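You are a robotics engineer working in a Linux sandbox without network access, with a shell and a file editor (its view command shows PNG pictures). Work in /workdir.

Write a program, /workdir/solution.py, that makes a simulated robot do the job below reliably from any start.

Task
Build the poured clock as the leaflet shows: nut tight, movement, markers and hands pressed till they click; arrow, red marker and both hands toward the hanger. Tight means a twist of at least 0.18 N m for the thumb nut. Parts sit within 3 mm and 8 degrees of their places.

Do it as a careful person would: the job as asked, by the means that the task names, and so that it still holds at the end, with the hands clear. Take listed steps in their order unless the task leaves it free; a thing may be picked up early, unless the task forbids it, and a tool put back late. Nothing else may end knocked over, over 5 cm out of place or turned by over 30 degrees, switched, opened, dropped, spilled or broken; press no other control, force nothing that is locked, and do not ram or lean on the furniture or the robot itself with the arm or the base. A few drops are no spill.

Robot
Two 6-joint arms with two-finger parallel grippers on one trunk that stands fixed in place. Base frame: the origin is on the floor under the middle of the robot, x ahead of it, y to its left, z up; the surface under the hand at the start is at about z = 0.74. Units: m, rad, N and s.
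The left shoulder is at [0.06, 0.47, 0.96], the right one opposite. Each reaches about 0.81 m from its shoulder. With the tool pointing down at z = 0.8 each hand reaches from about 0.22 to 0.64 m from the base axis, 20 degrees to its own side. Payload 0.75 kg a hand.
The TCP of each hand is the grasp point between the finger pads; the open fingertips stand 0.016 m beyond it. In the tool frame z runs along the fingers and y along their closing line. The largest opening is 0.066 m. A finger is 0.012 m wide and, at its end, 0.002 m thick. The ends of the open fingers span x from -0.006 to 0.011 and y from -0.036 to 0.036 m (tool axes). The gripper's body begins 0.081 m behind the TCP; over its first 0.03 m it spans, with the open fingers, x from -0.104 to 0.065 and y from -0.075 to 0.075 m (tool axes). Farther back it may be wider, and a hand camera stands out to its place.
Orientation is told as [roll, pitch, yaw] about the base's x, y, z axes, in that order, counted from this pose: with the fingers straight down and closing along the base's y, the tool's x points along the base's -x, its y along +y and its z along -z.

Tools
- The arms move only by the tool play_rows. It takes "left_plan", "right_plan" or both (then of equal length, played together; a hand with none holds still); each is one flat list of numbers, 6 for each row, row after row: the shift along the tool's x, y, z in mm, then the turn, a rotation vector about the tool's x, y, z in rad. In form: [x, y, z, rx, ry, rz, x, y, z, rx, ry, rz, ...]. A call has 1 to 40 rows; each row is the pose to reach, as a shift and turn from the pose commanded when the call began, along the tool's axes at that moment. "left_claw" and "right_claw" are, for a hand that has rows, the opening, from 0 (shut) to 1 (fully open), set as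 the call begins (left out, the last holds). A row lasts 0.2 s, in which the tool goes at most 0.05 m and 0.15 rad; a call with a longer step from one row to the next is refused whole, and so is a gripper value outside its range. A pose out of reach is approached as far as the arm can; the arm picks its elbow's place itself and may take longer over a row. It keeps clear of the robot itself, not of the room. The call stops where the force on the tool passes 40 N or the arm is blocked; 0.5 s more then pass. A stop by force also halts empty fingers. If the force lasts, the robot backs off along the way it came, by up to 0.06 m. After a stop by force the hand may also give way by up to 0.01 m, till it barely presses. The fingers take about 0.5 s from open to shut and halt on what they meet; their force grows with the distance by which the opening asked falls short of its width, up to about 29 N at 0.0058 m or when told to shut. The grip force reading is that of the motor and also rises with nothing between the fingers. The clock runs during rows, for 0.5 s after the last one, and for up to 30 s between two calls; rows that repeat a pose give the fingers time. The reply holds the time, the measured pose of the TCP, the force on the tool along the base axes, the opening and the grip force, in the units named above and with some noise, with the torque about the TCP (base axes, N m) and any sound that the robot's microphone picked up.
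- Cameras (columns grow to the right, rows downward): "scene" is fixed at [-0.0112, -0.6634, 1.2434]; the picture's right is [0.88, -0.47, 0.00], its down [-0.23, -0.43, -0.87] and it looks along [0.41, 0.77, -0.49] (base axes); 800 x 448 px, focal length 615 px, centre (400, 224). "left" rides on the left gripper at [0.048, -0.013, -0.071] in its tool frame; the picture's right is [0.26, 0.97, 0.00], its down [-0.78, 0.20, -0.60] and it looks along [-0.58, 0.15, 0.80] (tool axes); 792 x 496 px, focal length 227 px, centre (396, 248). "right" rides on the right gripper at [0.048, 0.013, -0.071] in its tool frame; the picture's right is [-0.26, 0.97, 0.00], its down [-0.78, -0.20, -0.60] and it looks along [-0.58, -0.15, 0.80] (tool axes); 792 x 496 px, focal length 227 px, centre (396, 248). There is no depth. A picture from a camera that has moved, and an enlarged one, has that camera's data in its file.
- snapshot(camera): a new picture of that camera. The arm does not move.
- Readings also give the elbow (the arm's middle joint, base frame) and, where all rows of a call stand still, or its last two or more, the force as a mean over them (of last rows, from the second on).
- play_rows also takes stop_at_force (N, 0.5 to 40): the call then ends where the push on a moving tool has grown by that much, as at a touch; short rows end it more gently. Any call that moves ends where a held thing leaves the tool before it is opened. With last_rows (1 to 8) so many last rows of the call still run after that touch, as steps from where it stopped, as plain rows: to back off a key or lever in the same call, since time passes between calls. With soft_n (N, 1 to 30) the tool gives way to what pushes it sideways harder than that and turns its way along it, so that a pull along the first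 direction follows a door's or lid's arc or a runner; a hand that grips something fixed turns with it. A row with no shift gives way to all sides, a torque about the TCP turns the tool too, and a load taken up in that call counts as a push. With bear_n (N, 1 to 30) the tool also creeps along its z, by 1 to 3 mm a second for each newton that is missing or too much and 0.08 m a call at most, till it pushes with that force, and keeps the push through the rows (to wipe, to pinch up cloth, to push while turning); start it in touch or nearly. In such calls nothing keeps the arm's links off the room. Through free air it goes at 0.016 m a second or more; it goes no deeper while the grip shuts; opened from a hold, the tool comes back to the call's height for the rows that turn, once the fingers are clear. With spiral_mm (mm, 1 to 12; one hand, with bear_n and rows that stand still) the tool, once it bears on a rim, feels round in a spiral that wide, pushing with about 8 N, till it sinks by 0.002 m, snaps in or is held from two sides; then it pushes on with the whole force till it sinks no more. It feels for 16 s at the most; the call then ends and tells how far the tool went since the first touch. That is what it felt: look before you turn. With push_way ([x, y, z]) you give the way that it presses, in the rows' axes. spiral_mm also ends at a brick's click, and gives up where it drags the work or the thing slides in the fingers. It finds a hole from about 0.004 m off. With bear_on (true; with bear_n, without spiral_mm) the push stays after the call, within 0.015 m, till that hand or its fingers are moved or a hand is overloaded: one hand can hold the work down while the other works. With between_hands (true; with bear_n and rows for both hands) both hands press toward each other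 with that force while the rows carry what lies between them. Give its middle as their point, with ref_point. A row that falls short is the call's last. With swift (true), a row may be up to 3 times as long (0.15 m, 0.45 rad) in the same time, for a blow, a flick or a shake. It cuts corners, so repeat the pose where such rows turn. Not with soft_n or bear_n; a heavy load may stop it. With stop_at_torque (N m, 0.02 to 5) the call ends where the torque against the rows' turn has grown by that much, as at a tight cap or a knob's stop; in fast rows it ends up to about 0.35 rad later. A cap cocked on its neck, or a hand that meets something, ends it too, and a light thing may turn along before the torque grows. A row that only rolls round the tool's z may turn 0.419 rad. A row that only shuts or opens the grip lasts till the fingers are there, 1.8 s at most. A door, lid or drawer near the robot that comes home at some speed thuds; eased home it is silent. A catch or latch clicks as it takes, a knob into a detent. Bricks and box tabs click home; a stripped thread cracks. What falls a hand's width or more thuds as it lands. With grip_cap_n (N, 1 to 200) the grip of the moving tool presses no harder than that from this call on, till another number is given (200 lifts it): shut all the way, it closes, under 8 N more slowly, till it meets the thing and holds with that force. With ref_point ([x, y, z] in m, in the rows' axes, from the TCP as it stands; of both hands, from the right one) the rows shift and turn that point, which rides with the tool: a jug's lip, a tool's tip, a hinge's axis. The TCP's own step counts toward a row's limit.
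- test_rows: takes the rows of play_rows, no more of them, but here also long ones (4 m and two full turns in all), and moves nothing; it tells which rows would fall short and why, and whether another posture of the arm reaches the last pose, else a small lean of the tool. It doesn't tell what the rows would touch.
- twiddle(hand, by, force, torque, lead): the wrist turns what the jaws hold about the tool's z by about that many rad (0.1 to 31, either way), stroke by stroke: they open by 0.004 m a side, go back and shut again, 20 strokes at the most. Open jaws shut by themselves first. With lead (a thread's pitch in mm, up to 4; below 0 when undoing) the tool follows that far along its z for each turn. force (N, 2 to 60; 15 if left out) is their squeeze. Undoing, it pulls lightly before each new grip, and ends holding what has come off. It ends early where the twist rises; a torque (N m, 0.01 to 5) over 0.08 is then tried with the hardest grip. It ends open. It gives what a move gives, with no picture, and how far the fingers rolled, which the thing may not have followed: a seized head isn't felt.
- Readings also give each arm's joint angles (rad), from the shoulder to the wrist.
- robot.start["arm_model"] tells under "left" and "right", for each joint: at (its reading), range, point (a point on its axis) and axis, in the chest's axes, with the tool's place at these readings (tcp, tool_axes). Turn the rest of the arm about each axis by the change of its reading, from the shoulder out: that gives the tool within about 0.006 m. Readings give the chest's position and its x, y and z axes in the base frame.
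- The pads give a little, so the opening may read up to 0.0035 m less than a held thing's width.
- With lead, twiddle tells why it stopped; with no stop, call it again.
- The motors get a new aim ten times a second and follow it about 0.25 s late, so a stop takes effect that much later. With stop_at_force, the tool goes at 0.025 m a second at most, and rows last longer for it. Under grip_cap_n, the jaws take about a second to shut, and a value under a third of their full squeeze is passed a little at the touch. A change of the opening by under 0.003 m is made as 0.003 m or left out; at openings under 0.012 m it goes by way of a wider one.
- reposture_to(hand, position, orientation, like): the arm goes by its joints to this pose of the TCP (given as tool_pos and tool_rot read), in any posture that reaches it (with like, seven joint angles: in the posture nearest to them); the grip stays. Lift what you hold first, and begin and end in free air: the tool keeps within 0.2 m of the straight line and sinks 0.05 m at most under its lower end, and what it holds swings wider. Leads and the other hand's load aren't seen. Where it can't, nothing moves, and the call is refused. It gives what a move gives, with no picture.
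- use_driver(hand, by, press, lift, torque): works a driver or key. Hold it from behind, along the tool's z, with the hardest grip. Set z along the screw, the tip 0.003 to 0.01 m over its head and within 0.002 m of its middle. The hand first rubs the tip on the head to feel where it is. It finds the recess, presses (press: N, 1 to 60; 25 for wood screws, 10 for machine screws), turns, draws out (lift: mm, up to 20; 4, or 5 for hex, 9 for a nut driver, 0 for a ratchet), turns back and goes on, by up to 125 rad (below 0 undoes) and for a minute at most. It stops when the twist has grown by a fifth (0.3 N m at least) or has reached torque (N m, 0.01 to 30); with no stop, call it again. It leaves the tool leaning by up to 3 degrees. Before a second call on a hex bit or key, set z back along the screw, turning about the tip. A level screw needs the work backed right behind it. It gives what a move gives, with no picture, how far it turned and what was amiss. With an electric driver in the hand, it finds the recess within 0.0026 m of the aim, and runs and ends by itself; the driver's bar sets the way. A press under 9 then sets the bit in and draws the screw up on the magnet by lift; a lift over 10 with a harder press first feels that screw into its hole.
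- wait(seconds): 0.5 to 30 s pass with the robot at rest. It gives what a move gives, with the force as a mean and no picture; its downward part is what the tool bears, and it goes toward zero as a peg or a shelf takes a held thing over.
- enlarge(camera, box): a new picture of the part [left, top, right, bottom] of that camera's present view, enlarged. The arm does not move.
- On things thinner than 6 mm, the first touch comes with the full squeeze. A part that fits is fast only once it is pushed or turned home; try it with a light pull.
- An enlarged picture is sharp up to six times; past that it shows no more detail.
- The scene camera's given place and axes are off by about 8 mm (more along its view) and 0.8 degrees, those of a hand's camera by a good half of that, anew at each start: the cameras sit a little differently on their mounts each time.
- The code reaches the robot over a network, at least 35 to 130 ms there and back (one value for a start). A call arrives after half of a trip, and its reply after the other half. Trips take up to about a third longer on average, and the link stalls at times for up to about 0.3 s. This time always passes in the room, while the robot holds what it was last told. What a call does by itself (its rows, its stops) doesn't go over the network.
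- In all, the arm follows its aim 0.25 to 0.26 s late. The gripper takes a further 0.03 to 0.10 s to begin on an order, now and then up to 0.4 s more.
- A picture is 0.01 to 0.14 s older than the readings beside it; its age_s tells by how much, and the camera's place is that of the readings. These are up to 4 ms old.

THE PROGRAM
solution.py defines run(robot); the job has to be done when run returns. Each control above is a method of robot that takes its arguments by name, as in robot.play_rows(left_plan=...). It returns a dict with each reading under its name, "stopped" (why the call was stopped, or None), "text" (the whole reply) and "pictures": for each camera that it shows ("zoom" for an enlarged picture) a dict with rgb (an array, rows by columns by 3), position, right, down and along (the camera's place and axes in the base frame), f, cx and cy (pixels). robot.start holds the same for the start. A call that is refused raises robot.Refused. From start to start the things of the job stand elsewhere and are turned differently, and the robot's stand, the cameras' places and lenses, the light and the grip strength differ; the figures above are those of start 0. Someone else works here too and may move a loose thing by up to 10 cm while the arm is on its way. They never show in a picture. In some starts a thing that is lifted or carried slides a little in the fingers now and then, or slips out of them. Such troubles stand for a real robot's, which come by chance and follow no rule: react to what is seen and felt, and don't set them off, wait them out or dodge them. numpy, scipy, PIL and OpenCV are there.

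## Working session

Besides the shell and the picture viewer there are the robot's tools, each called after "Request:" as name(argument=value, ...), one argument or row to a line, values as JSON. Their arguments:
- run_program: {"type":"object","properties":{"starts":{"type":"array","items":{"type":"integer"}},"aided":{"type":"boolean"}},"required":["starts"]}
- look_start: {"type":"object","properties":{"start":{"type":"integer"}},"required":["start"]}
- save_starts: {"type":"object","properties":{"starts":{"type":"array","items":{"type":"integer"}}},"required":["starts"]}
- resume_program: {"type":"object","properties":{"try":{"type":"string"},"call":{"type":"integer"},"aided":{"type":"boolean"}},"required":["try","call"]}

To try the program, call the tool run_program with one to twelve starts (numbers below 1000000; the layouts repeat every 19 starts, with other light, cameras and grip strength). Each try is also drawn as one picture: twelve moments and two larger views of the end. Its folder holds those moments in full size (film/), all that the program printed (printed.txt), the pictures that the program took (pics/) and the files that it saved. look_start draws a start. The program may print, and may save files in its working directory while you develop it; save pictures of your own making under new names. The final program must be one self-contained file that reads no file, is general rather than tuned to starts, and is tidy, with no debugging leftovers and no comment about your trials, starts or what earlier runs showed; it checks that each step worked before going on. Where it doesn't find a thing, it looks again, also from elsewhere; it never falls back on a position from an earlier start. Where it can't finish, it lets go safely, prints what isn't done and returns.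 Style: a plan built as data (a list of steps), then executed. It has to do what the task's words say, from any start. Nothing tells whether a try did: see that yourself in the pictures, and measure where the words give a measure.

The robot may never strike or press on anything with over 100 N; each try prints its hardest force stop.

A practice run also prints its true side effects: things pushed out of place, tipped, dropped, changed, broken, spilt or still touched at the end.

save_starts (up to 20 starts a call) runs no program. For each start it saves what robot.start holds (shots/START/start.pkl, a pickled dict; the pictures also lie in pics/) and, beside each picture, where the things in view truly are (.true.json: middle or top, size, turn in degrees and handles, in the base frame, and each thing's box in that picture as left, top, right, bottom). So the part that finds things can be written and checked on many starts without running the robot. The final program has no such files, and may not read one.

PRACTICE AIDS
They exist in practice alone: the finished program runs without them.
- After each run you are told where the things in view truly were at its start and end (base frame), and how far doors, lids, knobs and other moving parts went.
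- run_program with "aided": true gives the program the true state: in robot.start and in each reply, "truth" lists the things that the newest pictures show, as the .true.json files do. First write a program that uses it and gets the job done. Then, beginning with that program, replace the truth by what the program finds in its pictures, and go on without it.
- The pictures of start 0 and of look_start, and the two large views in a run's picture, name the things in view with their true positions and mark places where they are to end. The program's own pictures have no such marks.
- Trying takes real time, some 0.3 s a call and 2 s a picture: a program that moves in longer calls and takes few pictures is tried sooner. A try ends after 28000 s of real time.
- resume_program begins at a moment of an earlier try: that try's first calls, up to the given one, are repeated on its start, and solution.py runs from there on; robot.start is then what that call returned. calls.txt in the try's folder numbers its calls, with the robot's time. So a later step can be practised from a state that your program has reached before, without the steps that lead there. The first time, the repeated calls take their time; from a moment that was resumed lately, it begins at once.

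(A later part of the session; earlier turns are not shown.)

```bash
cd /workdir && cat src/c_view.py src/d2_things.py
```

```text
# ---------------------------------------------------------------- pictures and outline fitting

TIP = 16 * MM
PAD_MIDDLE = 2.7 * MM
# Each finger as convex blocks. A row (a, b, c, d) means a * x + b * out + c * back <= d, with
# out counted outward from the pad's end and back counted from the fingertip, in mm.
FINGER_BLOCKS = [
    np.array([[1, 0, -0.204, 7.7], [-1, 0, -0.359, 2.2], [0, -1, 0.099, 0], [0, 1, -0.427, 1.6],
              [0, 0, -1, 0], [0, 0, 1, 66]]),
    np.array([[1, 0, 0, 25.3], [-1, 0, 0, 26], [0, -1, 0, -7.8], [0, 1, -0.24, 12.5],
              [1, 0, -0.84, -25.9], [0, 0, -1, -52], [0, 0, 1, 85]]),
]


def sample(image, pixels):
    pixels = np.asarray(pixels, np.float32)
    if pixels.ndim == 2:
        return sample(image, pixels[None])[0]
    return cv2.remap(image, pixels[..., 0], pixels[..., 1], cv2.INTER_LINEAR, borderMode=cv2.BORDER_REPLICATE)


def behind_fingers(eye, points, opening, margin):
    """Which points (tool frame) the fingers hide from the eye."""
    hidden = np.zeros(len(points), bool)
    for side in (1, -1):
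        start, ends = (np.stack([p[..., 0], side * p[..., 1] - opening / 2, TIP - p[..., 2]], -1) / MM
                       for p in (eye, points))
        for block in FINGER_BLOCKS:
            rate = (ends - start) @ block[:, :3].T
            room = block[:, 3] + margin / MM - block[:, :3] @ start
            meet = room / np.where(np.abs(rate) < 1e-9, 1e-9, rate)
            enter = np.where(rate < 0, meet, 0).max(1)
            leave = np.where(rate >= 0, meet, 1).min(1)
            hidden |= enter < np.minimum(leave, 1)
    return hidden


class View:
    """A picture from a hand's camera, with the arm's state when it was taken."""

    def __init__(self, picture, arm):
        self.arm, self.opening, self.joints = arm, arm.opening, arm.joints
        self.rgb = np.ascontiguousarray(picture["rgb"])
        self.image = cv2.GaussianBlur(self.rgb.astype(np.float32), (0, 0), 0.7)
        self.focal = picture["f"]
        self.centre = np.array([picture["cx"], picture["cy"]]) - 0.5
        self.size = np.array(self.rgb.shape[1::-1])

    @property
    def tool(self):
        return self.arm.tool_at(self.joints)

    @property
    def pose(self):
        return self.tool @ self.arm.mount

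    def softened(self, angle):
        """The picture blurred for sampling at steps of the given angle."""
        blur = 0.4 * angle * self.focal
        return cv2.GaussianBlur(self.image, (0, 0), np.sqrt(blur ** 2 - 0.49)) if blur > 0.9 else self.image

    def pixels(self, points):
        """Where points given in the camera's frame fall in the picture."""
        return points[..., :2] / np.maximum(points[..., 2:], 1e-4) * self.focal + self.centre

    def project(self, points):
        return self.pixels(apply(inverse(self.pose), points))

    def rays(self, pixels):
        flat = (np.asarray(pixels, float) - self.centre) / self.focal
        return np.concatenate([flat, np.ones_like(flat[..., :1])], -1)

    def on_plane(self, pixels, height):
        pose = self.pose
        rays = self.rays(pixels) @ pose[:3, :3].T
        return pose[:3, 3] + rays * (height - pose[2, 3]) / np.minimum(rays[..., 2:], -1e-3)

    def shows(self, points, margin=0.7 * MM, border=4):
        """Which points (camera's frame) are in the picture and clear of the fingers."""
        pixels = self.pixels(points)
        inside = (points[:, 2] > 0.01) & ((pixels > border) & (pixels < self.size - 1 - border)).all(1)
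        mount = self.arm.mount
        return inside & ~behind_fingers(mount[:3, 3], apply(mount, points), self.opening, margin)

    def scan(self, pixels, normals, reach):
        """Colours along the normals, and the offsets (pixels) they belong to."""
        offsets = np.arange(-np.ceil(reach) - 2, np.ceil(reach) + 2.1, 0.5)
        return offsets, sample(self.image, pixels[:, None] + offsets[None, :, None] * normals[:, None])

    def edges(self, pixels, normals, reach, tones):
        """Offset and strength of the likeliest edge along each normal.

        A tone is a colour direction in which the inside exceeds the outside; zero means any change."""
        offsets, plain = self.scan(pixels, normals, reach)
        colours = np.log(plain + 25)
        change = colours[:, :-4] - colours[:, 4:]
        mean = change.mean(2, keepdims=True)
        free = np.sqrt(mean[..., 0] ** 2 + 2 * ((change - mean) ** 2).sum(2))
        strength = np.where(tones.any(1)[:, None], (change * tones[:, None]).sum(2), free)
        strength *= np.sqrt(np.exp(colours[:, 2:-2]).mean(2) / 150)
        offsets = offsets[2:-2]
        peak = (strength[:, 1:-1] >= strength[:, :-2]) & (strength[:, 1:-1] >= strength[:, 2:])
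        merit = np.where(peak, np.sqrt(np.maximum(strength[:, 1:-1], 0)), 0)
        best = (merit * np.exp(-0.5 * (offsets[1:-1] / reach) ** 2)).argmax(1) + 1
        rows = np.arange(len(best))
        found = np.where(peak[rows, best - 1], strength[rows, best], 0)
        change = plain[:, :-4] - plain[:, 4:]
        steepness = (change * change[rows, best][:, None]).sum(2)
        for _ in range(2):
            best = np.clip(best + np.argmax([steepness[rows, best + k] for k in (-1, 0, 1)], 0) - 1, 1, len(offsets) - 2)
        before, at, after = (steepness[rows, best + k] for k in (-1, 0, 1))
        return offsets[best] + np.clip(0.25 * (before - after) / np.minimum(before - 2 * at + after, -1e-6), -0.25, 0.25), found


ANY = np.zeros(3)
LIGHT = np.ones(3) / 3
DARK = -LIGHT
WARM = np.array([0.7, 0.3, -1.0])
RED = np.array([1.0, -0.5, -0.5])
COOL = np.array([-1.0, 0.3, 0.7])


class Piece:
    """A convex piece of a thing. A solid one hides the pieces listed before it."""

    def __init__(self, corners, tone=ANY, solid=True, marks=40, keep=None):
        self.corners = np.array(corners, float) * MM
        self.tone, self.solid, self.marks, self.keep = tone, solid, marks, keep

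    def outline(self, view, pose):
        """Marks on the outline (thing's frame), their outward normals and the outline itself (picture)."""
        pixels = view.pixels(apply(pose, self.corners))
        order = cv2.convexHull(pixels.astype(np.float32), clockwise=False, returnPoints=False).ravel()
        loop, corners = pixels[order], self.corners[order]
        sides = np.roll(loop, -1, 0) - loop
        spans = np.maximum(length(sides), 1e-9)
        run = np.r_[0, np.cumsum(spans)]
        along = (np.arange(self.marks) + 0.5) / max(self.marks, 1) * run[-1]
        k = np.clip(np.searchsorted(run, along) - 1, 0, len(loop) - 1)
        share = ((along - run[k]) / spans[k])[:, None]
        points = corners[k] + share * (np.roll(corners, -1, 0) - corners)[k]
        return points, np.c_[sides[k, 1], -sides[k, 0]] / spans[k, None], loop


def outside_by(loop, pixels):
    """About how far the pixels lie outside a convex outline (negative inside)."""
    sides = np.roll(loop, -1, 0) - loop
    real = length(sides) > 1e-3
    normals = np.c_[sides[real, 1], -sides[real, 0]] / length(sides[real])[:, None]
    return ((pixels[:, None] - loop[real]) * normals).sum(2).max(1)


def marks_of(view, shape, pose, covers=()):
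    """The visible marks of a shape whose pose in the camera's frame is given."""
    marks = []
    covers = [(loop, 2.0) for loop in covers]
    for piece in reversed(shape):
        points, normals, loop = piece.outline(view, pose)
        if len(points):
            seen = apply(pose, points)
            keep = view.shows(seen)
            if piece.keep:
                keep &= piece.keep(points / MM, inverse(pose)[:3, 3] / MM)
            for cover, margin in covers:
                keep &= outside_by(cover, view.pixels(seen)) > margin
            marks.append((points[keep], normals[keep], np.tile(piece.tone, (keep.sum(), 1))))
        if piece.solid:
            covers.append((loop, 1.0))
    return [np.vstack(column) for column in zip(*marks)]


def loops_of(view, shape, pose):
    """The outlines of a thing's solid pieces, for use as covers."""
    return [piece.outline(view, pose)[2] for piece in shape if piece.solid]


def pixel_rates(view, pose, points):
    """How the points' pixels change with a nudge of the pose (camera's frame)."""
    seen = apply(pose, points)
    x, y, z = seen.T
    rates = view.focal / z[:, None, None] * np.stack([np.c_[z / z, 0 * z, -x / z], np.c_[0 * z, z / z, -y / z]], 1)
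    return np.concatenate([rates, np.cross((seen - pose[:3, 3])[:, None], rates)], 2)


def belief(spread, axes=np.eye(3)):
    """Information matrix for standard deviations (mm, then degrees) along the given axes."""
    turned = in_axes(axes)
    return turned @ np.diag(1 / (np.array(spread) * np.repeat([MM, DEG], 3)) ** 2) @ turned.T


class Sighting:
    """A thing as found in a view: its pose in the camera's frame, how sure and how well it fits."""

    def __init__(self, view, local, information, quality, count):
        self.view, self.local, self.information = view, local, information
        self.quality, self.count = quality, count

    @property
    def pose(self):
        return self.view.pose @ self.local

    def standing(self, height):
        """Its pose if it stands level at a known height: the picture tells its direction best."""
        eye, pose = self.view.pose[:3, 3], self.pose
        return level(eye + (pose[:3, 3] - eye) * (height - eye[2]) / (pose[2, 3] - eye[2]), heading(pose))

    @property
    def in_hand(self):
        return self.view.arm.mount @ self.local


def fit_outline(view, shape, start, expected, prior, slack, covers=()):
    """Moves a shape (camera's frame) till its outline lies on the picture's edges."""
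    pose, data = start, np.zeros((6, 6))
    reach = max(slack * view.focal / max(start[2, 3], 0.03), 2.0)
    least = max(1.5, 0.25 * MM * view.focal / max(start[2, 3], 0.03))
    for last_round in range(-8, 1):
        points, normals, tones = marks_of(view, shape, pose, covers)
        if len(points) < 8:
            return Sighting(view, pose, data, 0.0, 0)
        pixels = view.pixels(apply(pose, points))
        offsets, strength = view.edges(pixels, normals, reach, tones)
        found = pixels + offsets[:, None] * normals
        trust = np.clip((strength - 0.02) / 0.1, 0, 1)
        for _ in range(3):
            miss = ((found - view.pixels(apply(pose, points))) * normals).sum(1)
            rates = (pixel_rates(view, pose, points) * normals[:, :, None]).sum(1)
            weight = trust / (1 + (miss / (0.4 * reach)) ** 2) ** 2 / (0.5 * reach) ** 2
            data = rates.T @ (rates * weight[:, None])
            pose = nudged(pose, np.linalg.solve(data + prior, rates.T @ (weight * miss) + prior @ gap(pose, expected)))
        if reach <= least and last_round > -5:
            break
        reach = max(reach * 0.6, least)
    good = (np.abs(miss) < 0.6 * least) & (strength > 0.04)
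    return Sighting(view, pose, data, good.mean(), int(good.sum()))


def fit_points(view, points, pixels, start, prior, blur):
    """The pose that puts the points on the pixels, its information matrix and which points agree."""
    pose = start
    for spread in blur * np.array([20, 10, 5, 2.5, 1.5, 1, 1]):
        miss = pixels - view.pixels(apply(pose, points))
        rates = pixel_rates(view, pose, points).reshape(-1, 6)
        weight = np.repeat(1 / (1 + (length(miss) / (2 * spread)) ** 2) ** 2 / blur ** 2, 2)
        data = rates.T @ (rates * weight[:, None])
        pose = nudged(pose, np.linalg.solve(data + prior, rates.T @ (weight * miss.ravel()) + prior @ gap(pose, start)))
    return pose, data, length(miss) < 3 * blur


def fit_placed(view, shape, guess, spread, slack, covers=()):
    """Fits a thing whose place in the room is roughly known; spread is along the room's axes."""
    camera = view.pose
    local = inverse(camera) @ guess
    return fit_outline(view, shape, local, local, belief(spread, camera[:3, :3].T), slack, covers)


def finger_marks(opening, eye):
    """Points on the fingers' outlines (tool frame), their edges' directions, and points inside."""
    marks = []
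    for side in (1, -1):
        near, far, outer = (np.array([x * MM, side * (opening / 2 + out * MM), TIP])
                            for x, out in ((7.7, 0), (-2.2, 0), (7.7, 1.6)))
        lines = [(outer, 0.03 * np.array([0.204, side * 0.427, -1]), 14), (near, outer - near, 2)]
        if side * (eye[1] - near[1]) > 0.099 * (TIP - eye[2]):
            lines.append((near, 0.03 * np.array([0.204, side * 0.099, -1]), 14))
        else:
            lines += [(near, far - near, 8), (far, 0.03 * np.array([-0.359, side * 0.099, -1]), 14)]
        for start, span, count in lines:
            for share in (np.arange(count) + 0.7) / (count + 0.4):
                marks.append((start + share * span, span, (0.002, side * (opening / 2 + 0.005), 0)))
    return [np.array(column) for column in zip(*marks)]


def find_mount(view, nominal):
    """The camera's true pose on the gripper, from the outlines of the open fingers."""
    points, spans, inner = finger_marks(view.opening, nominal[:3, 3])

    def in_picture(pose):
        pixels = view.pixels(apply(pose, points))
        along = view.pixels(apply(pose, points + 0.01 * spans)) - pixels
        normals = np.c_[along[:, 1], -along[:, 0]] / length(along)[:, None]
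        return pixels, normals * np.sign(((pixels - view.pixels(apply(pose, inner))) * normals).sum(1))[:, None]

    def contrast(pose):
        pixels, normals = in_picture(pose)
        return (sample(shade, pixels + 4 * normals) - sample(shade, pixels - 4 * normals)).sum()

    shade = cv2.GaussianBlur(np.clip(view.image.max(2), 70, 130), (0, 0), 1.5)
    expected = inverse(nominal)
    pose = max((inverse(shifted(nominal, shift)) for shift in np.mgrid[-14:15:2, -14:15:2, -16:17:4].reshape(3, -1).T * MM),
               key=contrast)
    prior = belief([4, 4, 4, 0.3, 0.3, 0.3])
    for reach in (6, 4, 3, 2, 2):
        pixels, normals = in_picture(pose)
        offsets, strength = view.edges(pixels, normals, reach, np.tile(DARK, (len(pixels), 1)))
        found = pixels + offsets[:, None] * normals
        for _ in range(4):
            miss = ((found - view.pixels(apply(pose, points))) * normals).sum(1)
            rates = (pixel_rates(view, pose, points) * normals[:, :, None]).sum(1)
            weight = (strength > 0.15) / (1 + (miss / (0.25 * reach)) ** 2) ** 2 / (0.2 * reach) ** 2
            pose = nudged(pose, np.linalg.solve(rates.T @ (rates * weight[:, None]) + prior,
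                                                rates.T @ (weight * miss) + prior @ gap(pose, expected)))
    return inverse(pose), ((np.abs(miss) < 0.6) & (strength > 0.15)).mean()


# ---------------------------------------------------------------- the other things

TABLE = 0.740
TRAY = 0.744
STAND_FACE = 0.7945
CASE_FLOOR = 8 * MM
CASE_RIM = 26 * MM
FACE = 32 * MM


def rounded_box(middle, half, height, radius):
    ball = np.vstack([ring(radius * np.cos(a), radius * np.sin(a), 12) for a in np.linspace(-np.pi / 2, np.pi / 2, 5)])
    corners = block((middle - half + radius, middle + half - radius), (radius - half, half - radius), (radius, height - radius))
    return (corners[:, None] + ball).reshape(-1, 3)


def off_notch(points, eye):
    return np.abs(np.arctan2(points[:, 1], points[:, 0])) > 0.16


def marker_shape(radius, tone):
    dome = np.vstack([ring(radius * np.cos(a), 9 + 1.5 * np.sin(a)) for a in (0, 0.4, 0.8, 1.2)])
    return [Piece(drum(radius, 0, 9), ANY, marks=48), Piece(dome, tone, marks=48)]


def blade(root, shoulder, widest, tip):
    return Piece([[x, side * y, 1.5] for x, y in ((0, root), (shoulder, widest), (tip, 0)) for side in (1, -1)], LIGHT, marks=70)


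CASE_ROUND = [Piece(drum(75, 0, 26, 72), WARM, False, 100, off_notch), Piece(ring(66, 26, 72), DARK, False, 70, off_notch)]
HANGER = [Piece(block((70, 122), (-11, 11), (3,)), WARM, False, 60, lambda points, eye: points[:, 0] > 84)]
CRADLE = [Piece(block((-36.4, 26.4), (side * 28.6, side * 31.4), (14.7,)), LIGHT, False, 40) for side in (1, -1)] + [
    Piece(block((end * 28.6 - 5, end * 31.4 - 5), (side * 14.2, side * 28), (14.7,)), LIGHT, False, 16,
          lambda points, eye: np.abs(points[:, 1]) < 27) for side in (1, -1) for end in (1, -1)]
CASE_OUTSIDE = HANGER + [Piece(drum(74.5, 0, 26, 72), marks=0)] + CASE_ROUND
CASE = CASE_OUTSIDE + CRADLE
SPINDLE = [Piece(drum(3.7, 18, 31.5, 16), WARM, marks=24), Piece(drum(3.4, 31.5, 38.5, 16), WARM, marks=20),
           Piece(drum(2.65, 38.5, 47.6, 16), ANY, marks=24),
           Piece(np.vstack([drum(1.75, 47.6, 52.1, 16), ring(0.9, 53.6, 16)]), ANY, marks=16)]
MOVEMENT = [Piece(rounded_box(-5, 28, 18, 2.5), DARK, marks=100),
            Piece([[11.6, 7.4, 18], [11.6, -7.4, 18], [21.8, 0, 18]], RED, False, 36)] + SPINDLE


def case_places(view, centre, half):
    plan = Plan(view, centre + 0.02 * UP, half, 3 * MM)
    return [place - 0.02 * UP for place in plan.discs(np.clip(plan.colours @ WARM, 0.1, 0.65), 75 * MM, 0.12, 0.4)]


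def fit_case(view, place):
    seen = fit_placed(view, CASE_ROUND[:1], level(place), [15, 15, 4, 1, 1, 1], 15 * MM)
    seen = fit_placed(view, CASE_ROUND, seen.pose, [5, 5, 4, 1, 1, 1], 4 * MM)
    local, warmth = best_heading(view, seen.local, block((96, 106, 116), (-8, -4, 0, 4, 8), (3,)), WARM)
    seen = fit_placed(view, CASE, view.pose @ local, [3, 3, 3, 1, 1, 3], 2.5 * MM)
    return seen if warmth > 0.25 and seen.quality > 0.5 and seen.count > 100 else None


def movement_places(view, centre, half):
    plan = Plan(view, centre + 0.014 * UP, half, 2 * MM)
    return [place - 0.014 * UP for place in plan.discs(plan.colours @ DARK, 29 * MM, 0.3, 0.6, 1.6)]


def fit_movement(view, place):
    spots = np.mgrid[-36:37:1.5, -36:37:1.5, 18:19].reshape(3, -1).T
    colours, shown = colours_at(view, inverse(view.pose) @ level(place), spots)
    red = shown & (colours @ RED > 0.6) & (colours[:, 1] - colours[:, 2] < 0.4)
    if red.sum() < 5:
        return None
    arrow = np.median(spots[red], 0) * [MM, MM, 0]
    fits = []
    for angle in bearing(arrow) + np.array([0, -0.4, 0.4]):
        guess = level(place + arrow - 15 * MM * way(angle), angle)
        seen = fit_placed(view, MOVEMENT[:2], guess, [5, 5, 4, 1, 1, 20], 8 * MM)
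        fits.append(fit_placed(view, MOVEMENT, seen.pose, [3, 3, 3, 1, 1, 5], 1.5 * MM))
    seen = max(fits, key=lambda fit: fit.quality)
    return seen if seen.quality > 0.55 and seen.count > 70 else None


class Kind:
    """A kind of small part: its shape, its size (mm) and the tone by which it stands out."""

    def __init__(self, name, shape, radius, height, tone, least, looks_right, pointed=False):
        self.name, self.shape, self.radius, self.height = name, shape, radius * MM, height * MM
        self.tone, self.least, self.looks_right, self.pointed = tone, least, looks_right, pointed
        self.grip, self.squeeze = (3 * MM, 200) if height > 5 else (0.5 * MM, 8)

    def places(self, plan):
        return plan.discs(plan.colours @ self.tone, self.radius, self.least, 0.7, 1.8)

    def colour_fits(self, sighting):
        colours, shown = colours_at(sighting.view, sighting.local, ring(0.7 * self.radius / MM, self.height / MM, 16))
        return shown.sum() > 3 and self.looks_right(np.median(colours[shown], 0))

    def fit(self, view, guess, slack):
        """The part standing near a guessed pose, or None."""
        seen = fit_placed(view, self.shape[self.pointed:], guess, [slack / MM, slack / MM, 3, 1, 1, 10], slack)
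        pose = seen.pose
        if self.pointed:
            spots = block(np.arange(14, 38, 3), (-2, 0, 2), (1.5,))
            pose = view.pose @ best_heading(view, seen.local, spots, LIGHT)[0]
        seen = fit_placed(view, self.shape, pose, [2, 2, 2, 0.7, 0.7, 6], 1.2 * MM)
        return seen if seen.quality > 0.6 and seen.count > 25 and self.colour_fits(seen) else None


def is_white(colour):
    return abs(colour @ WARM) < 0.3 and colour @ LIGHT > 4.9


def is_brass(colour):
    return colour[1] - colour[2] > 0.4 and colour[0] - colour[1] < 0.5


def is_red(colour):
    return colour[0] - colour[1] > 0.5


def is_black(colour):
    return abs(colour @ WARM) < 0.3 and colour @ LIGHT < 4.6


WASHER = Kind("rubber washer", [Piece(drum(14, 0, 4), DARK, marks=72)], 14, 4, DARK, 0.3, is_black)
NUT = Kind("thumb nut", [Piece(drum(12.7, 0, 9), ANY, marks=60), Piece(ring(12.7, 9), WARM, marks=60), Piece(ring(4.3, 9), ANY, False, 24)], 13, 9, WARM, 0.3, is_brass)
RED_MARKER = Kind("red marker", marker_shape(8.5, RED), 8.5, 9, RED, 0.35, is_red)
BRASS_MARKER = Kind("brass marker", marker_shape(8.5, WARM), 8.5, 9, WARM, 0.3, is_brass)
WHITE_MARKER = Kind("white marker", marker_shape(6.5, LIGHT), 6.5, 9, LIGHT, 0.06, is_white)
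HOUR_HAND = Kind("hour hand", [blade(3.5, 34.3, 5.5, 47.7), Piece(drum(9, 0, 8.5), ANY, marks=48),
                               Piece(ring(9, 8.5), LIGHT, marks=48), Piece(ring(2.8, 8.5), DARK, False, 16)],
                 9, 8.5, LIGHT, 0.06, is_white, True)
MINUTE_HAND = Kind("minute hand", [blade(4, 49.5, 4, 68.7), Piece(drum(7, 0, 8.7), ANY, marks=48),
                                   Piece(np.vstack([ring(7, 8.7), ring(5.6, 10.2)]), WARM, marks=48)],
                   7, 9, WARM, 0.25, is_brass, True)
KINDS = [WASHER, NUT, RED_MARKER, BRASS_MARKER, HOUR_HAND, MINUTE_HAND, WHITE_MARKER]


def parts_in(view, kinds, centre, half):
    """The small parts that stand round a centre on the table, as (kind, sighting) pairs."""
    plan = Plan(view, centre + 11 * MM * UP, half, 1.25 * MM)
    found = []
    for kind in kinds:
        for top in kind.places(plan)[:25]:
            seen = kind.fit(view, level(top - kind.height * UP), 4 * MM)
            if seen:
                found.append((kind, seen))
    kept = []
    for kind, seen in sorted(found, key=lambda pair: -pair[1].quality):
        if all(length((seen.pose - other.pose)[:2, 3]) > 11 * MM for _, other in kept):
            kept.append((kind, seen))
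    return kept
```

```bash
cd /workdir && cat src/f_cell.py src/g_steps.py src/h_parts.py dev/harness.py
```

```text
# ---------------------------------------------------------------- the work cell

TRAVEL = 0.845
PADS = np.array([PAD_MIDDLE, 0, TIP])


def hand_pose(point, angle, pitch=0.0, lean=0.0, depth=0.0):
    """Tool pose with the pads' middle, depth behind the tips, at a point.

    The camera looks toward angle; pitch swings the fingers that way and lean rolls them to its left."""
    rotation = turn_z(angle) @ turn([0, -pitch, 0]) @ turn([lean, 0, 0]) @ TOOL_DOWN
    return frame(rotation, point - rotation @ [PAD_MIDDLE, 0, TIP - depth])


def outward(arm, point):
    return bearing(point - arm.shoulder)


def viewing_pose(arm, target, distance, twist=0.0, pitch=0.0):
    """A reachable tool pose from which the camera sees the target clear of the fingers."""
    for swing in pitch + np.arange(0, 70, 5) * DEG:
        rotation = turn_z(outward(arm, target)) @ turn([0, -swing, 0]) @ turn_z(twist) @ TOOL_DOWN
        pose = frame(rotation, target - rotation @ (arm.mount[:3, 3] + distance * np.array([-0.16, 0, 0.99])))
        if arm.posture(pose) is not None:
            return pose
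    return None


def travel(arm, *goals, height=TRAVEL, **options):
    """Goes to the first goal over everything on the table, then on through the others."""
    def lifted(pose):
        return raised(pose, max(0.0, height - apply(pose, [0, 0, TIP])[2]))

    here, there = arm.tool, goals[0]
    near = length((there - here)[:2, 3]) < 0.015 and length(gap(here, there)[3:]) < 0.3
    route = [] if near else [lifted(pose) for pose in (here, there) if lifted(pose)[2, 3] > pose[2, 3] + 1 * MM]
    return arm.move(*route, *goals, **options)


class Cell:
    """The robot, and what is known about the things on its table."""

    def __init__(self, robot):
        self.robot = robot
        self.left, self.right = self.arms = [Arm(robot, side, self.link) for side in ("left", "right")]
        self.clicks = 0
        self.pattern = None
        self.dial = self.case = self.movement = None

    def link(self, name, **arguments):
        try:
            reply = getattr(self.robot, name)(**arguments)
        except self.robot.Refused as refusal:
            raise Trouble(f"{name} was refused: {refusal}") from None
        for arm in self.arms:
            if arm.side + "_tool_pos" in reply:
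                arm.take_reading(reply)
        self.clicks += any(sound in str(reply.get("heard")) for sound in ("click", "snap"))
        return reply

    def park(self, arm):
        place = np.array([0.33, arm.shoulder[1] * 0.9, 0.95])
        if length(apply(arm.tool, [0, 0, TIP]) - place) > 0.03:
            travel(arm, hand_pose(place, outward(arm, place)))

    def search(self, arm, name, spots, height, places, fit, size):
        """Looks from above at one spot after another till the thing is found and fitted."""
        for x, y in spots:
            spot = np.array([x, y, height])
            pose = viewing_pose(arm, spot, 0.31)
            if pose is None:
                continue
            travel(arm, pose)
            for place in places(arm.look(), spot, 0.25)[:2]:
                pose = viewing_pose(arm, place, 0.17 + 1.4 * size)
                if pose is None:
                    continue
                travel(arm, pose)
                view = arm.look(place, size + 0.03)
                for nearer in places(view, place, size + 0.08)[:1]:
                    seen = fit(view, nearer)
                    if seen:
                        return seen
        raise Trouble(f"the {name} is not to be found")


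def approach(arm, guess, grasp_for, hover, opening, locate):
    """Hovers over a thing and looks till it is where it was last seen; gives its pose."""
    for _ in range(4):
        travel(arm, raised(grasp_for(guess), hover), opening=opening)
        before, guess = guess, locate(guess)
        if length((guess - before)[:2, 3]) < 6 * MM:
            return guess
    raise Trouble("the thing does not stay in its place")


def take(arm, grasp, width, clearance):
    """Goes down onto a grasp and shuts the fingers; checks that they hold something of that width."""
    above = raised(grasp, clearance)
    arm.move(above, pace=0.025)
    arm.settle(above, PADS, 2.5 * MM, 4 * MM)
    arm.move(raised(grasp, 1 * MM), pace=0.012)
    arm.settle(grasp, PADS, 1.5 * MM, 1.3 * MM)
    arm.grip(0)
    if not -3.5 * MM < arm.opening - width < 1.5 * MM:
        let_go(arm, width + 12 * MM)
        raise Trouble("the fingers missed the thing")


def let_go(arm, opening, rise=0.04):
    arm.grip(opening)
    arm.move(raised(arm.tool, rise), pace=0.02)


def fit_held(view, shape, held, spread, slack):
    """Fits a thing in the fingers; spread is along the tool's axes."""
    camera = inverse(view.arm.mount)
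    return fit_outline(view, shape, camera @ held, camera @ held, belief(spread, camera[:3, :3]), slack)

# ---------------------------------------------------------------- the steps

def find_cameras(cell):
    """Measures where each camera sits on its gripper."""
    for arm in cell.arms:
        view = View(cell.robot.start["pictures"][arm.side], arm)
        arm.mount, quality = find_mount(view, arm.nominal_mount)
    cell.park(cell.right)


def calibrate(cell, arm, height, poses):
    for pose in poses:
        if pose is not None:
            travel(arm, pose)
            seen = cell.pattern.find(arm.look(cell.dial[:3, 3], 1.1 * DIAL_RADIUS), cell.dial)
            if seen:
                arm.learn(seen, height, "dial")
                cell.dial = levelled(seen.pose, height)


def study_dial(cell):
    """Learns the dial's pattern, and the left arm's errors from several views of it."""
    arm = cell.left
    spots = [(0.45, 0.40), (0.45, 0.22), (0.42, 0.55), (0.45, 0.0)]
    seen = cell.search(arm, "dial", spots, STAND_FACE, dial_places, fit_dial, DIAL_RADIUS)
    cell.pattern = Pattern(seen)
    arm.learn(seen, STAND_FACE, "dial")
    cell.dial = levelled(seen.pose, STAND_FACE)
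    middle = cell.dial[:3, 3]
    calibrate(cell, arm, STAND_FACE, [viewing_pose(arm, middle, distance, twist, pitch) for distance, twist, pitch in
                                      ((0.17, 0, 0), (0.17, 1.6, 0), (0.17, -1.6, 0), (0.2, 0, 0.5))])


def find_case(cell):
    spots = [(0.42, 0.10), (0.40, -0.05), (0.36, 0.25), (0.52, 0.10)]
    seen = cell.search(cell.left, "case", spots, TABLE, case_places, fit_case, 0.11)
    cell.case = levelled(seen.pose, TABLE)


def find_movement(cell):
    x, y = cell.dial[:2, 3]
    spots = [(x - 0.16, y), (x - 0.16, y - 0.15), (x - 0.16, y + 0.15), (0.4, 0.1)]
    seen = cell.search(cell.left, "movement", spots, TRAY, movement_places, fit_movement, 0.04)
    cell.movement = levelled(seen.pose, TRAY)


def locator(arm, name, places, fit, height, size):
    """A function that finds a thing again from where the arm stands."""
    def locate(guess):
        for view in (lambda: arm.look(guess[:3, 3], size), arm.look):
            view = view()
            for place in places(view, guess[:3, 3], size + 0.1)[:2]:
                seen = fit(view, place)
                if seen:
                    return levelled(seen.pose, height)
        raise Trouble(f"the {name} is no longer where it was")
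    return locate


def free_lane(cell):
    """The edges (y) of the bare strip of table between the trays."""
    arm, y = cell.left, cell.case[1, 3]
    spot = np.array([0.37, y, TRAY])
    travel(arm, viewing_pose(arm, spot, 0.33, -outward(arm, spot)))
    plan = Plan(arm.look(), spot, 0.33, 3 * MM)
    warmth = plan.colours @ WARM
    round_case = plan.valid & (np.abs(length(plan.points - cell.case[:3, 3]) - 0.1) < 0.012)
    band = plan.valid & (np.abs(plan.points[..., 0] - spot[0]) < 0.08)
    blocked = plan.points[(band & (warmth < np.median(warmth[round_case]) - 0.07)).sum(1) > 12, 0, 1]
    return max(blocked[blocked < y], default=y - 0.15), min(blocked[blocked > y], default=y + 0.15)


def place_case(cell):
    """Slides the case to where both arms reach it, with its hanger away from the robot."""
    arm = cell.left
    find_case(cell)
    right_edge, left_edge = free_lane(cell)
    middle = np.array([0.345, (right_edge + left_edge) / 2, TABLE])
    goal = level([0.33, min(max(right_edge + 0.105, -0.02), middle[1]), TABLE], 25 * DEG)

    def route(case, spot):
        """The hand's poses while it takes the case by its wall at a spot and moves it."""
        grasp = hand_pose(0.0705 * way(spot[0]) + 0.012 * UP, spot[0] + spot[1])
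        swing = wrap(heading(goal) - heading(case))
        stations = [level(middle, heading(case) + swing * share) for share in np.linspace(0, 1, int(abs(swing) / 0.3) + 2)]
        return [pose @ grasp for pose in (case, *stations, goal)]

    def strain(spot):
        postures = [arm.posture(pose) for pose in route(cell.case, spot)]
        if any(joints is None for joints in postures):
            return np.inf
        rolls = np.array([joints[5] for joints in postures])
        return np.abs(rolls).max() + 10 * np.abs(np.diff(rolls)).max() - 4 * min(joints[2] for joints in postures)

    spot = min(((hour * 30 * DEG, side * np.pi / 2) for hour in range(1, 12) for side in (1, -1)), key=strain)
    case = approach(arm, cell.case, lambda pose: route(pose, spot)[0], 0.08, 0.035, locator(arm, "case", case_places, fit_case, TABLE, 0.12))
    take(arm, route(case, spot)[0], 9 * MM, 0.025)
    arm.move(*[raised(pose, 1.5 * MM) for pose in route(case, spot)[1:]], pace=0.02, free=False)
    let_go(arm, 0.035)
    cell.case = goal

# ---------------------------------------------------------------- handling the small parts

class Hold:
    """How an arm takes a part from one place to another: the fingers' pitch and their angles at both ends."""

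    def __init__(self, arm, kind, pitch, first, last, cost):
        self.arm, self.kind, self.pitch, self.first, self.last, self.cost = arm, kind, pitch, first, last, cost
        self.held = None

    def grasp(self, pose, angle):
        return hand_pose(pose[:3, 3] + (self.kind.grip + 3 * MM * np.sin(self.pitch)) * UP, angle, self.pitch)

    def tool_for(self, place):
        """The tool's pose with the part, as it sits in the fingers, upright at a place."""
        if not self.kind.pointed:
            place = level(place[:3, 3], self.last + heading(self.grasp(np.eye(4), 0) @ self.held))
        return place @ inverse(self.held)


def strain(arm, point, angle, pitch):
    """How awkward it is for the arm to work at a point with the fingers so."""
    wrist = point - (0.2 + TIP) * (turn_z(angle) @ turn([0, -pitch, 0]) @ -UP) - arm.shoulder
    reach = max(length(wrist), length(wrist + 0.08 * UP))
    if reach > 0.588 or abs(wrap(angle)) > 110 * DEG:
        return np.inf
    return max(reach - 0.555, 0) / 0.02 + (wrap(angle - bearing(wrist)) / 1.5) ** 2 * (0.3 + 2 * np.sin(pitch))


def plan_hold(arms, kind, start, end, view=None):
    """The easiest way to take a part from one pose to another; view is the best way to look at the end."""
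    holds = []
    angles = np.arange(-110, 111, 10) * DEG
    for arm in arms:
        for pitch in np.arange(0, 41, 4) * DEG:
            def cost_at_end(angle):
                blind = 0.0 if view is None else max(abs(wrap(angle - view)) - 75 * DEG, 0) / (35 * DEG)
                return strain(arm, end[:3, 3], angle, pitch) + blind ** 2
            if kind.pointed:
                twist = min(np.arange(-40, 41, 5) * DEG, key=lambda a: a * a + cost_at_end(heading(end) + a)
                            + strain(arm, start[:3, 3], heading(start) + a, pitch))
                first, last = heading(start) + twist, heading(end) + twist
            else:
                last = min(angles, key=cost_at_end)
                first = min(angles, key=lambda a: strain(arm, start[:3, 3], a, pitch) + 0.3 * abs(a - last))
            cost = strain(arm, start[:3, 3], first, pitch) + cost_at_end(last) + (pitch / (22 * DEG)) ** 2
            holds.append(Hold(arm, kind, pitch, first, last, cost))
    return min(holds, key=lambda hold: hold.cost)


def pick(cell, hold, guess):
    arm, kind = hold.arm, hold.kind

    def locate(guess):
        view = arm.look(guess[:3, 3], 0.04)
        seen = kind.fit(view, guess, 4 * MM)
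        if not seen:
            near = [seen for _, seen in parts_in(view, [kind], guess[:3, 3], 0.03)]
            if not near:
                raise Trouble(f"the {kind.name} is no longer where it was")
            seen = near[0]
        say('  located', pg(guess, seen.pose), round(seen.quality, 2)); overlay(view, [(kind.shape, seen.local)])
        return seen.standing(guess[2, 3]) if not kind.pointed else seen.standing(guess[2, 3])

    def grasp_for(pose):
        return hold.grasp(pose, hold.first + kind.pointed * wrap(heading(pose) - heading(guess)))

    opening = 2 * kind.radius + 14 * MM
    pose = approach(arm, guess, grasp_for, 0.022, opening, locate)
    grasp = grasp_for(pose)
    arm.move(raised(grasp, 1 * MM), pace=0.012)
    arm.settle(grasp, PADS, 1.5 * MM, 1.0 * MM)
    say('  at grasp', pg(grasp, arm.tool))
    arm.grip(0, grip_cap_n=kind.squeeze)
    say('  gripped', brief(LAST['reply'], arm.side), pg(grasp, arm.tool))
    if not -3.5 * MM < arm.opening - 2 * kind.radius < 1.5 * MM:
        let_go(arm, opening)
        raise Trouble(f"the fingers missed the {kind.name}")
    hold.held = inverse(arm.tool) @ pose
    hold.held[1, 3] = 0


def sight(cell, hold):
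    """One picture tells where the dial is and how the part sits in the fingers."""
    arm = hold.arm
    view = arm.look(apply(arm.tool @ hold.held, [0, 0, 0]) - 0.015 * arm.tool[:3, 0] * -1, 0.055)
    seen = fit_held(view, hold.kind.shape, hold.held, [2, 1, 1.5, 1, 1, 4], 2 * MM)
    dial = cell.pattern.find(view, cell.dial, (5, 5, 3, 1, 1, 3))
    say('  sight: held', pg(hold.held, seen.in_hand), round(seen.quality, 2), seen.count, '| dial', dial and (pg(cell.dial, dial.pose), dial.count))
    overlay(view, [(hold.kind.shape, seen.local)] + ([(DIAL, dial.local)] if dial else []))
    if seen.quality < 0.5:
        raise Trouble(f"the {hold.kind.name} is not in the fingers")
    if not dial:
        raise Trouble("the dial is not to be seen")
    hold.held, cell.dial = seen.in_hand, dial.pose


def look_at_nut(cell, arm, height):
    """Where the nut is on the spindle, given about how high it stands over the dial."""
    view = arm.look(cell.dial[:3, 3], 0.055)
    dial = cell.pattern.find(view, cell.dial, (8, 8, 3, 1, 1, 20))
    if not dial:
        raise Trouble("the dial is not to be seen")
    cell.dial = dial.pose
    fits = [fit_placed(view, NUT.shape, raised(cell.dial, height + lift), [0.8, 0.8, 3, 1, 1, 1], 2 * MM) for lift in (0, 3 * MM, -3 * MM)]
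    seen = max(fits, key=lambda fit: fit.quality)
    say('  nut', pg(cell.dial, seen.pose), round(seen.quality, 2), truth('thumb'), truth('poured')[:1])
    if seen.quality < 0.5:
        raise Trouble("the nut is not on the spindle")
    return seen.pose[:3, 3]


def tighten_nut(cell):
    """Screws the nut down in long strokes of the wrist, pressing on it so that the case holds still."""
    arm, tips, wound = cell.left, np.array([0, 0, TIP]), 2.75

    def over(nut, height=2.5 * MM):
        pose = frame(turn_z(outward(arm, nut)) @ TOOL_DOWN, nut + (height + TIP) * UP)
        return pose @ frame(turn_z(arm.posture(pose)[5] - wound))

    def take_hold(nut):
        arm.settle(over(nut), tips, 1.3 * MM, 1.3 * MM)
        arm.grip(0, grip_cap_n=200)
        if not 21 * MM < arm.opening < 27 * MM:
            raise Trouble("the fingers missed the nut")
        arm.push(14, tips)

    def wind_back():
        arm.push(0, tips, opening=0.036)
        arm.roll(arm.joints[5] - wound)

    cell.park(cell.right)
    travel(arm, over(cell.dial[:3, 3], 0.04), opening=0.042)
    nut = look_at_nut(cell, arm, 9 * MM)
    arm.move(over(nut, 3.5 * MM), pace=0.012, opening=0.036)
    friction = []
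    for _ in range(14):
        height = nut[2] - cell.dial[2, 3]
        take_hold(nut)
        near_seat = height < 5.6 * MM
        stopped = arm.roll(2 * wound, 0.25 if near_seat else 0.41, stop_at_torque=0.15)["stopped"]
        say('  stroke', brief(LAST['reply']), arm.joints[5])
        if not stopped:
            friction += [] if near_seat else [arm.twist]
        elif near_seat and arm.joints[5] > -1.9 and nip_up(arm, tips, np.median(friction or [0.15])):
            arm.push(0, tips, opening=0.036)
            arm.move(raised(arm.tool, 0.04), pace=0.02)
            look_at_nut(cell, arm, 4 * MM)
            return
        wind_back()
        nut = look_at_nut(cell, arm, max(height - 1 * MM, 4 * MM))
    raise Trouble("the nut does not get tight")


def nip_up(arm, tips, friction):
    """Turns the seated nut in small steps till the twist, less the wrist's friction, is well over what is asked."""
    arm.push(15, tips)
    twists, narrowest = [0.0], arm.opening
    for _ in range(9):
        arm.roll(0.1)
        twists.append(arm.twist - friction)
        narrowest = min(narrowest, arm.opening)
        say('  nip', brief(LAST['reply']), round(twists[-1], 2), [t[1] for t in truth('thumb') + truth('poured')[:1]])
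        slipping = arm.opening > narrowest + 0.7 * MM and max(twists) > 0.25
        if np.mean(twists[-2:]) > 0.29 or slipping:
            return True
    return np.mean(twists[-4:]) > 0.22

# ======================= development harness =======================
import pickle, time, os, traceback, types, glob
np.set_printoptions(precision=4, suppress=True, linewidth=170)
CALLS = [0]
LOG = []
LAST = {}
_link = Cell.link
def _dev_link(self, name, **a):
    r = _link(self, name, **a); CALLS[0] += 1
    if 'left_force' in r or 'right_force' in r: LAST['reply'] = r
    if 'clock' in r: LAST['clock'] = r['clock']
    if 'truth' in r and r['truth']: LAST['truth'] = r['truth']
    LOG.append((CALLS[0], name, a, {k: v for k, v in r.items() if k != 'pictures'}))
    return r
Cell.link = _dev_link
def say(*a): print('[%d %.0fs]' % (CALLS[0], LAST.get('clock', 0)), *a, flush=True)
def mm(v): return np.round(np.asarray(v) / MM, 1)
def pg(a, b):
    d = gap(a, b); return '%s mm %s deg' % (mm(d[:3]), np.round(d[3:] / DEG, 1))
def pp(p): return '%s h%.1f t%.1f' % (mm(p[:3, 3]), heading(p) / DEG, tilt(p) / DEG)
def truth(name): return [(t['centre'], t['yaw'], t['tilt'], t['foot_top_z'], t['size']) for t in LAST.get('truth', []) if name in t['name']]
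class _P(pickle.Pickler):
    def persistent_id(s, o):
        if o is s.robot: return 'robot'
        if isinstance(o, types.MethodType): return 'link'
        if isinstance(o, cv2.SIFT): return 'sift'
        if isinstance(o, type) and globals().get(o.__name__) is o and o.__module__ == Cell.__module__: return 'g:' + o.__name__
        if isinstance(o, Kind): return 'k:' + o.name
class _U(pickle.Unpickler):
    def persistent_load(s, i):
        if i == 'robot': return s.robot
        if i == 'link': return None
        if i == 'sift': return cv2.SIFT_create(1500)
        if i[:2] == 'k:': return next(k for k in KINDS if k.name == i[2:])
        return globals()[i[2:]]
def checkpoint(cell, name):
    with open('ck_%04d.pkl' % CALLS[0], 'wb') as f:
        p = _P(f); p.robot = cell.robot; p.dump((cell, CALLS[0], name))
    say('checkpoint', name)
def restore(robot, run, call, now=None):
    with open(glob.glob('/workdir/runs/%s*/ck_%04d.pkl' % (run, call))[0], 'rb') as f:
        u = _U(f); u.robot = robot; cell, CALLS[0], name = u.load()
    for arm in cell.arms:
        arm.link = cell.link
        if arm.side + '_tool_pos' in robot.start: arm.take_reading(robot.start)
    if now: CALLS[0] = now
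    if now:
        for arm in cell.arms: arm.command = None
    LAST['name'] = name
    return cell
def brief(r, side='left'):
    keep = [l for l in r['text'].split('\n') if not l.startswith(('left_', 'right_', 'chest', 'clock', 'left joints', 'right joints', 'truth'))]
    return 'F%s T%s w%.1f g%.0f %s' % (r[side + '_force'], r[side + '_ft_torque'], r[side + '_width'] / MM, r[side + '_gripper_force'], ' | '.join(keep)[:400])
def overlay(view, items, name=None):
    im = view.rgb.copy()
    for shape, local in items:
        P, N, _ = marks_of(view, shape, local)
        for u in view.pixels(apply(local, P)): cv2.circle(im, (int(u[0] * 8), int(u[1] * 8)), 7, (255, 0, 255), -1, cv2.LINE_AA, 3)
    cv2.imwrite('ov_%04d%s.png' % (CALLS[0], name or ''), im[..., ::-1])
def run(robot):
    t = time.time()
    try: experiment(robot)
    except Exception: print(traceback.format_exc())
    pickle.dump(LOG, open('log.pkl', 'wb')); say('end; real %.0f s' % (time.time() - t))
def report(cell, hold, place, what=''):
    arm = hold.arm; p = arm.tool @ hold.held
    say(what, 'part rel place', mm(p[:3, 3] - place[:3, 3]), 'tilt %.1f' % (tilt(p) / DEG), brief(LAST['reply'], arm.side))
```

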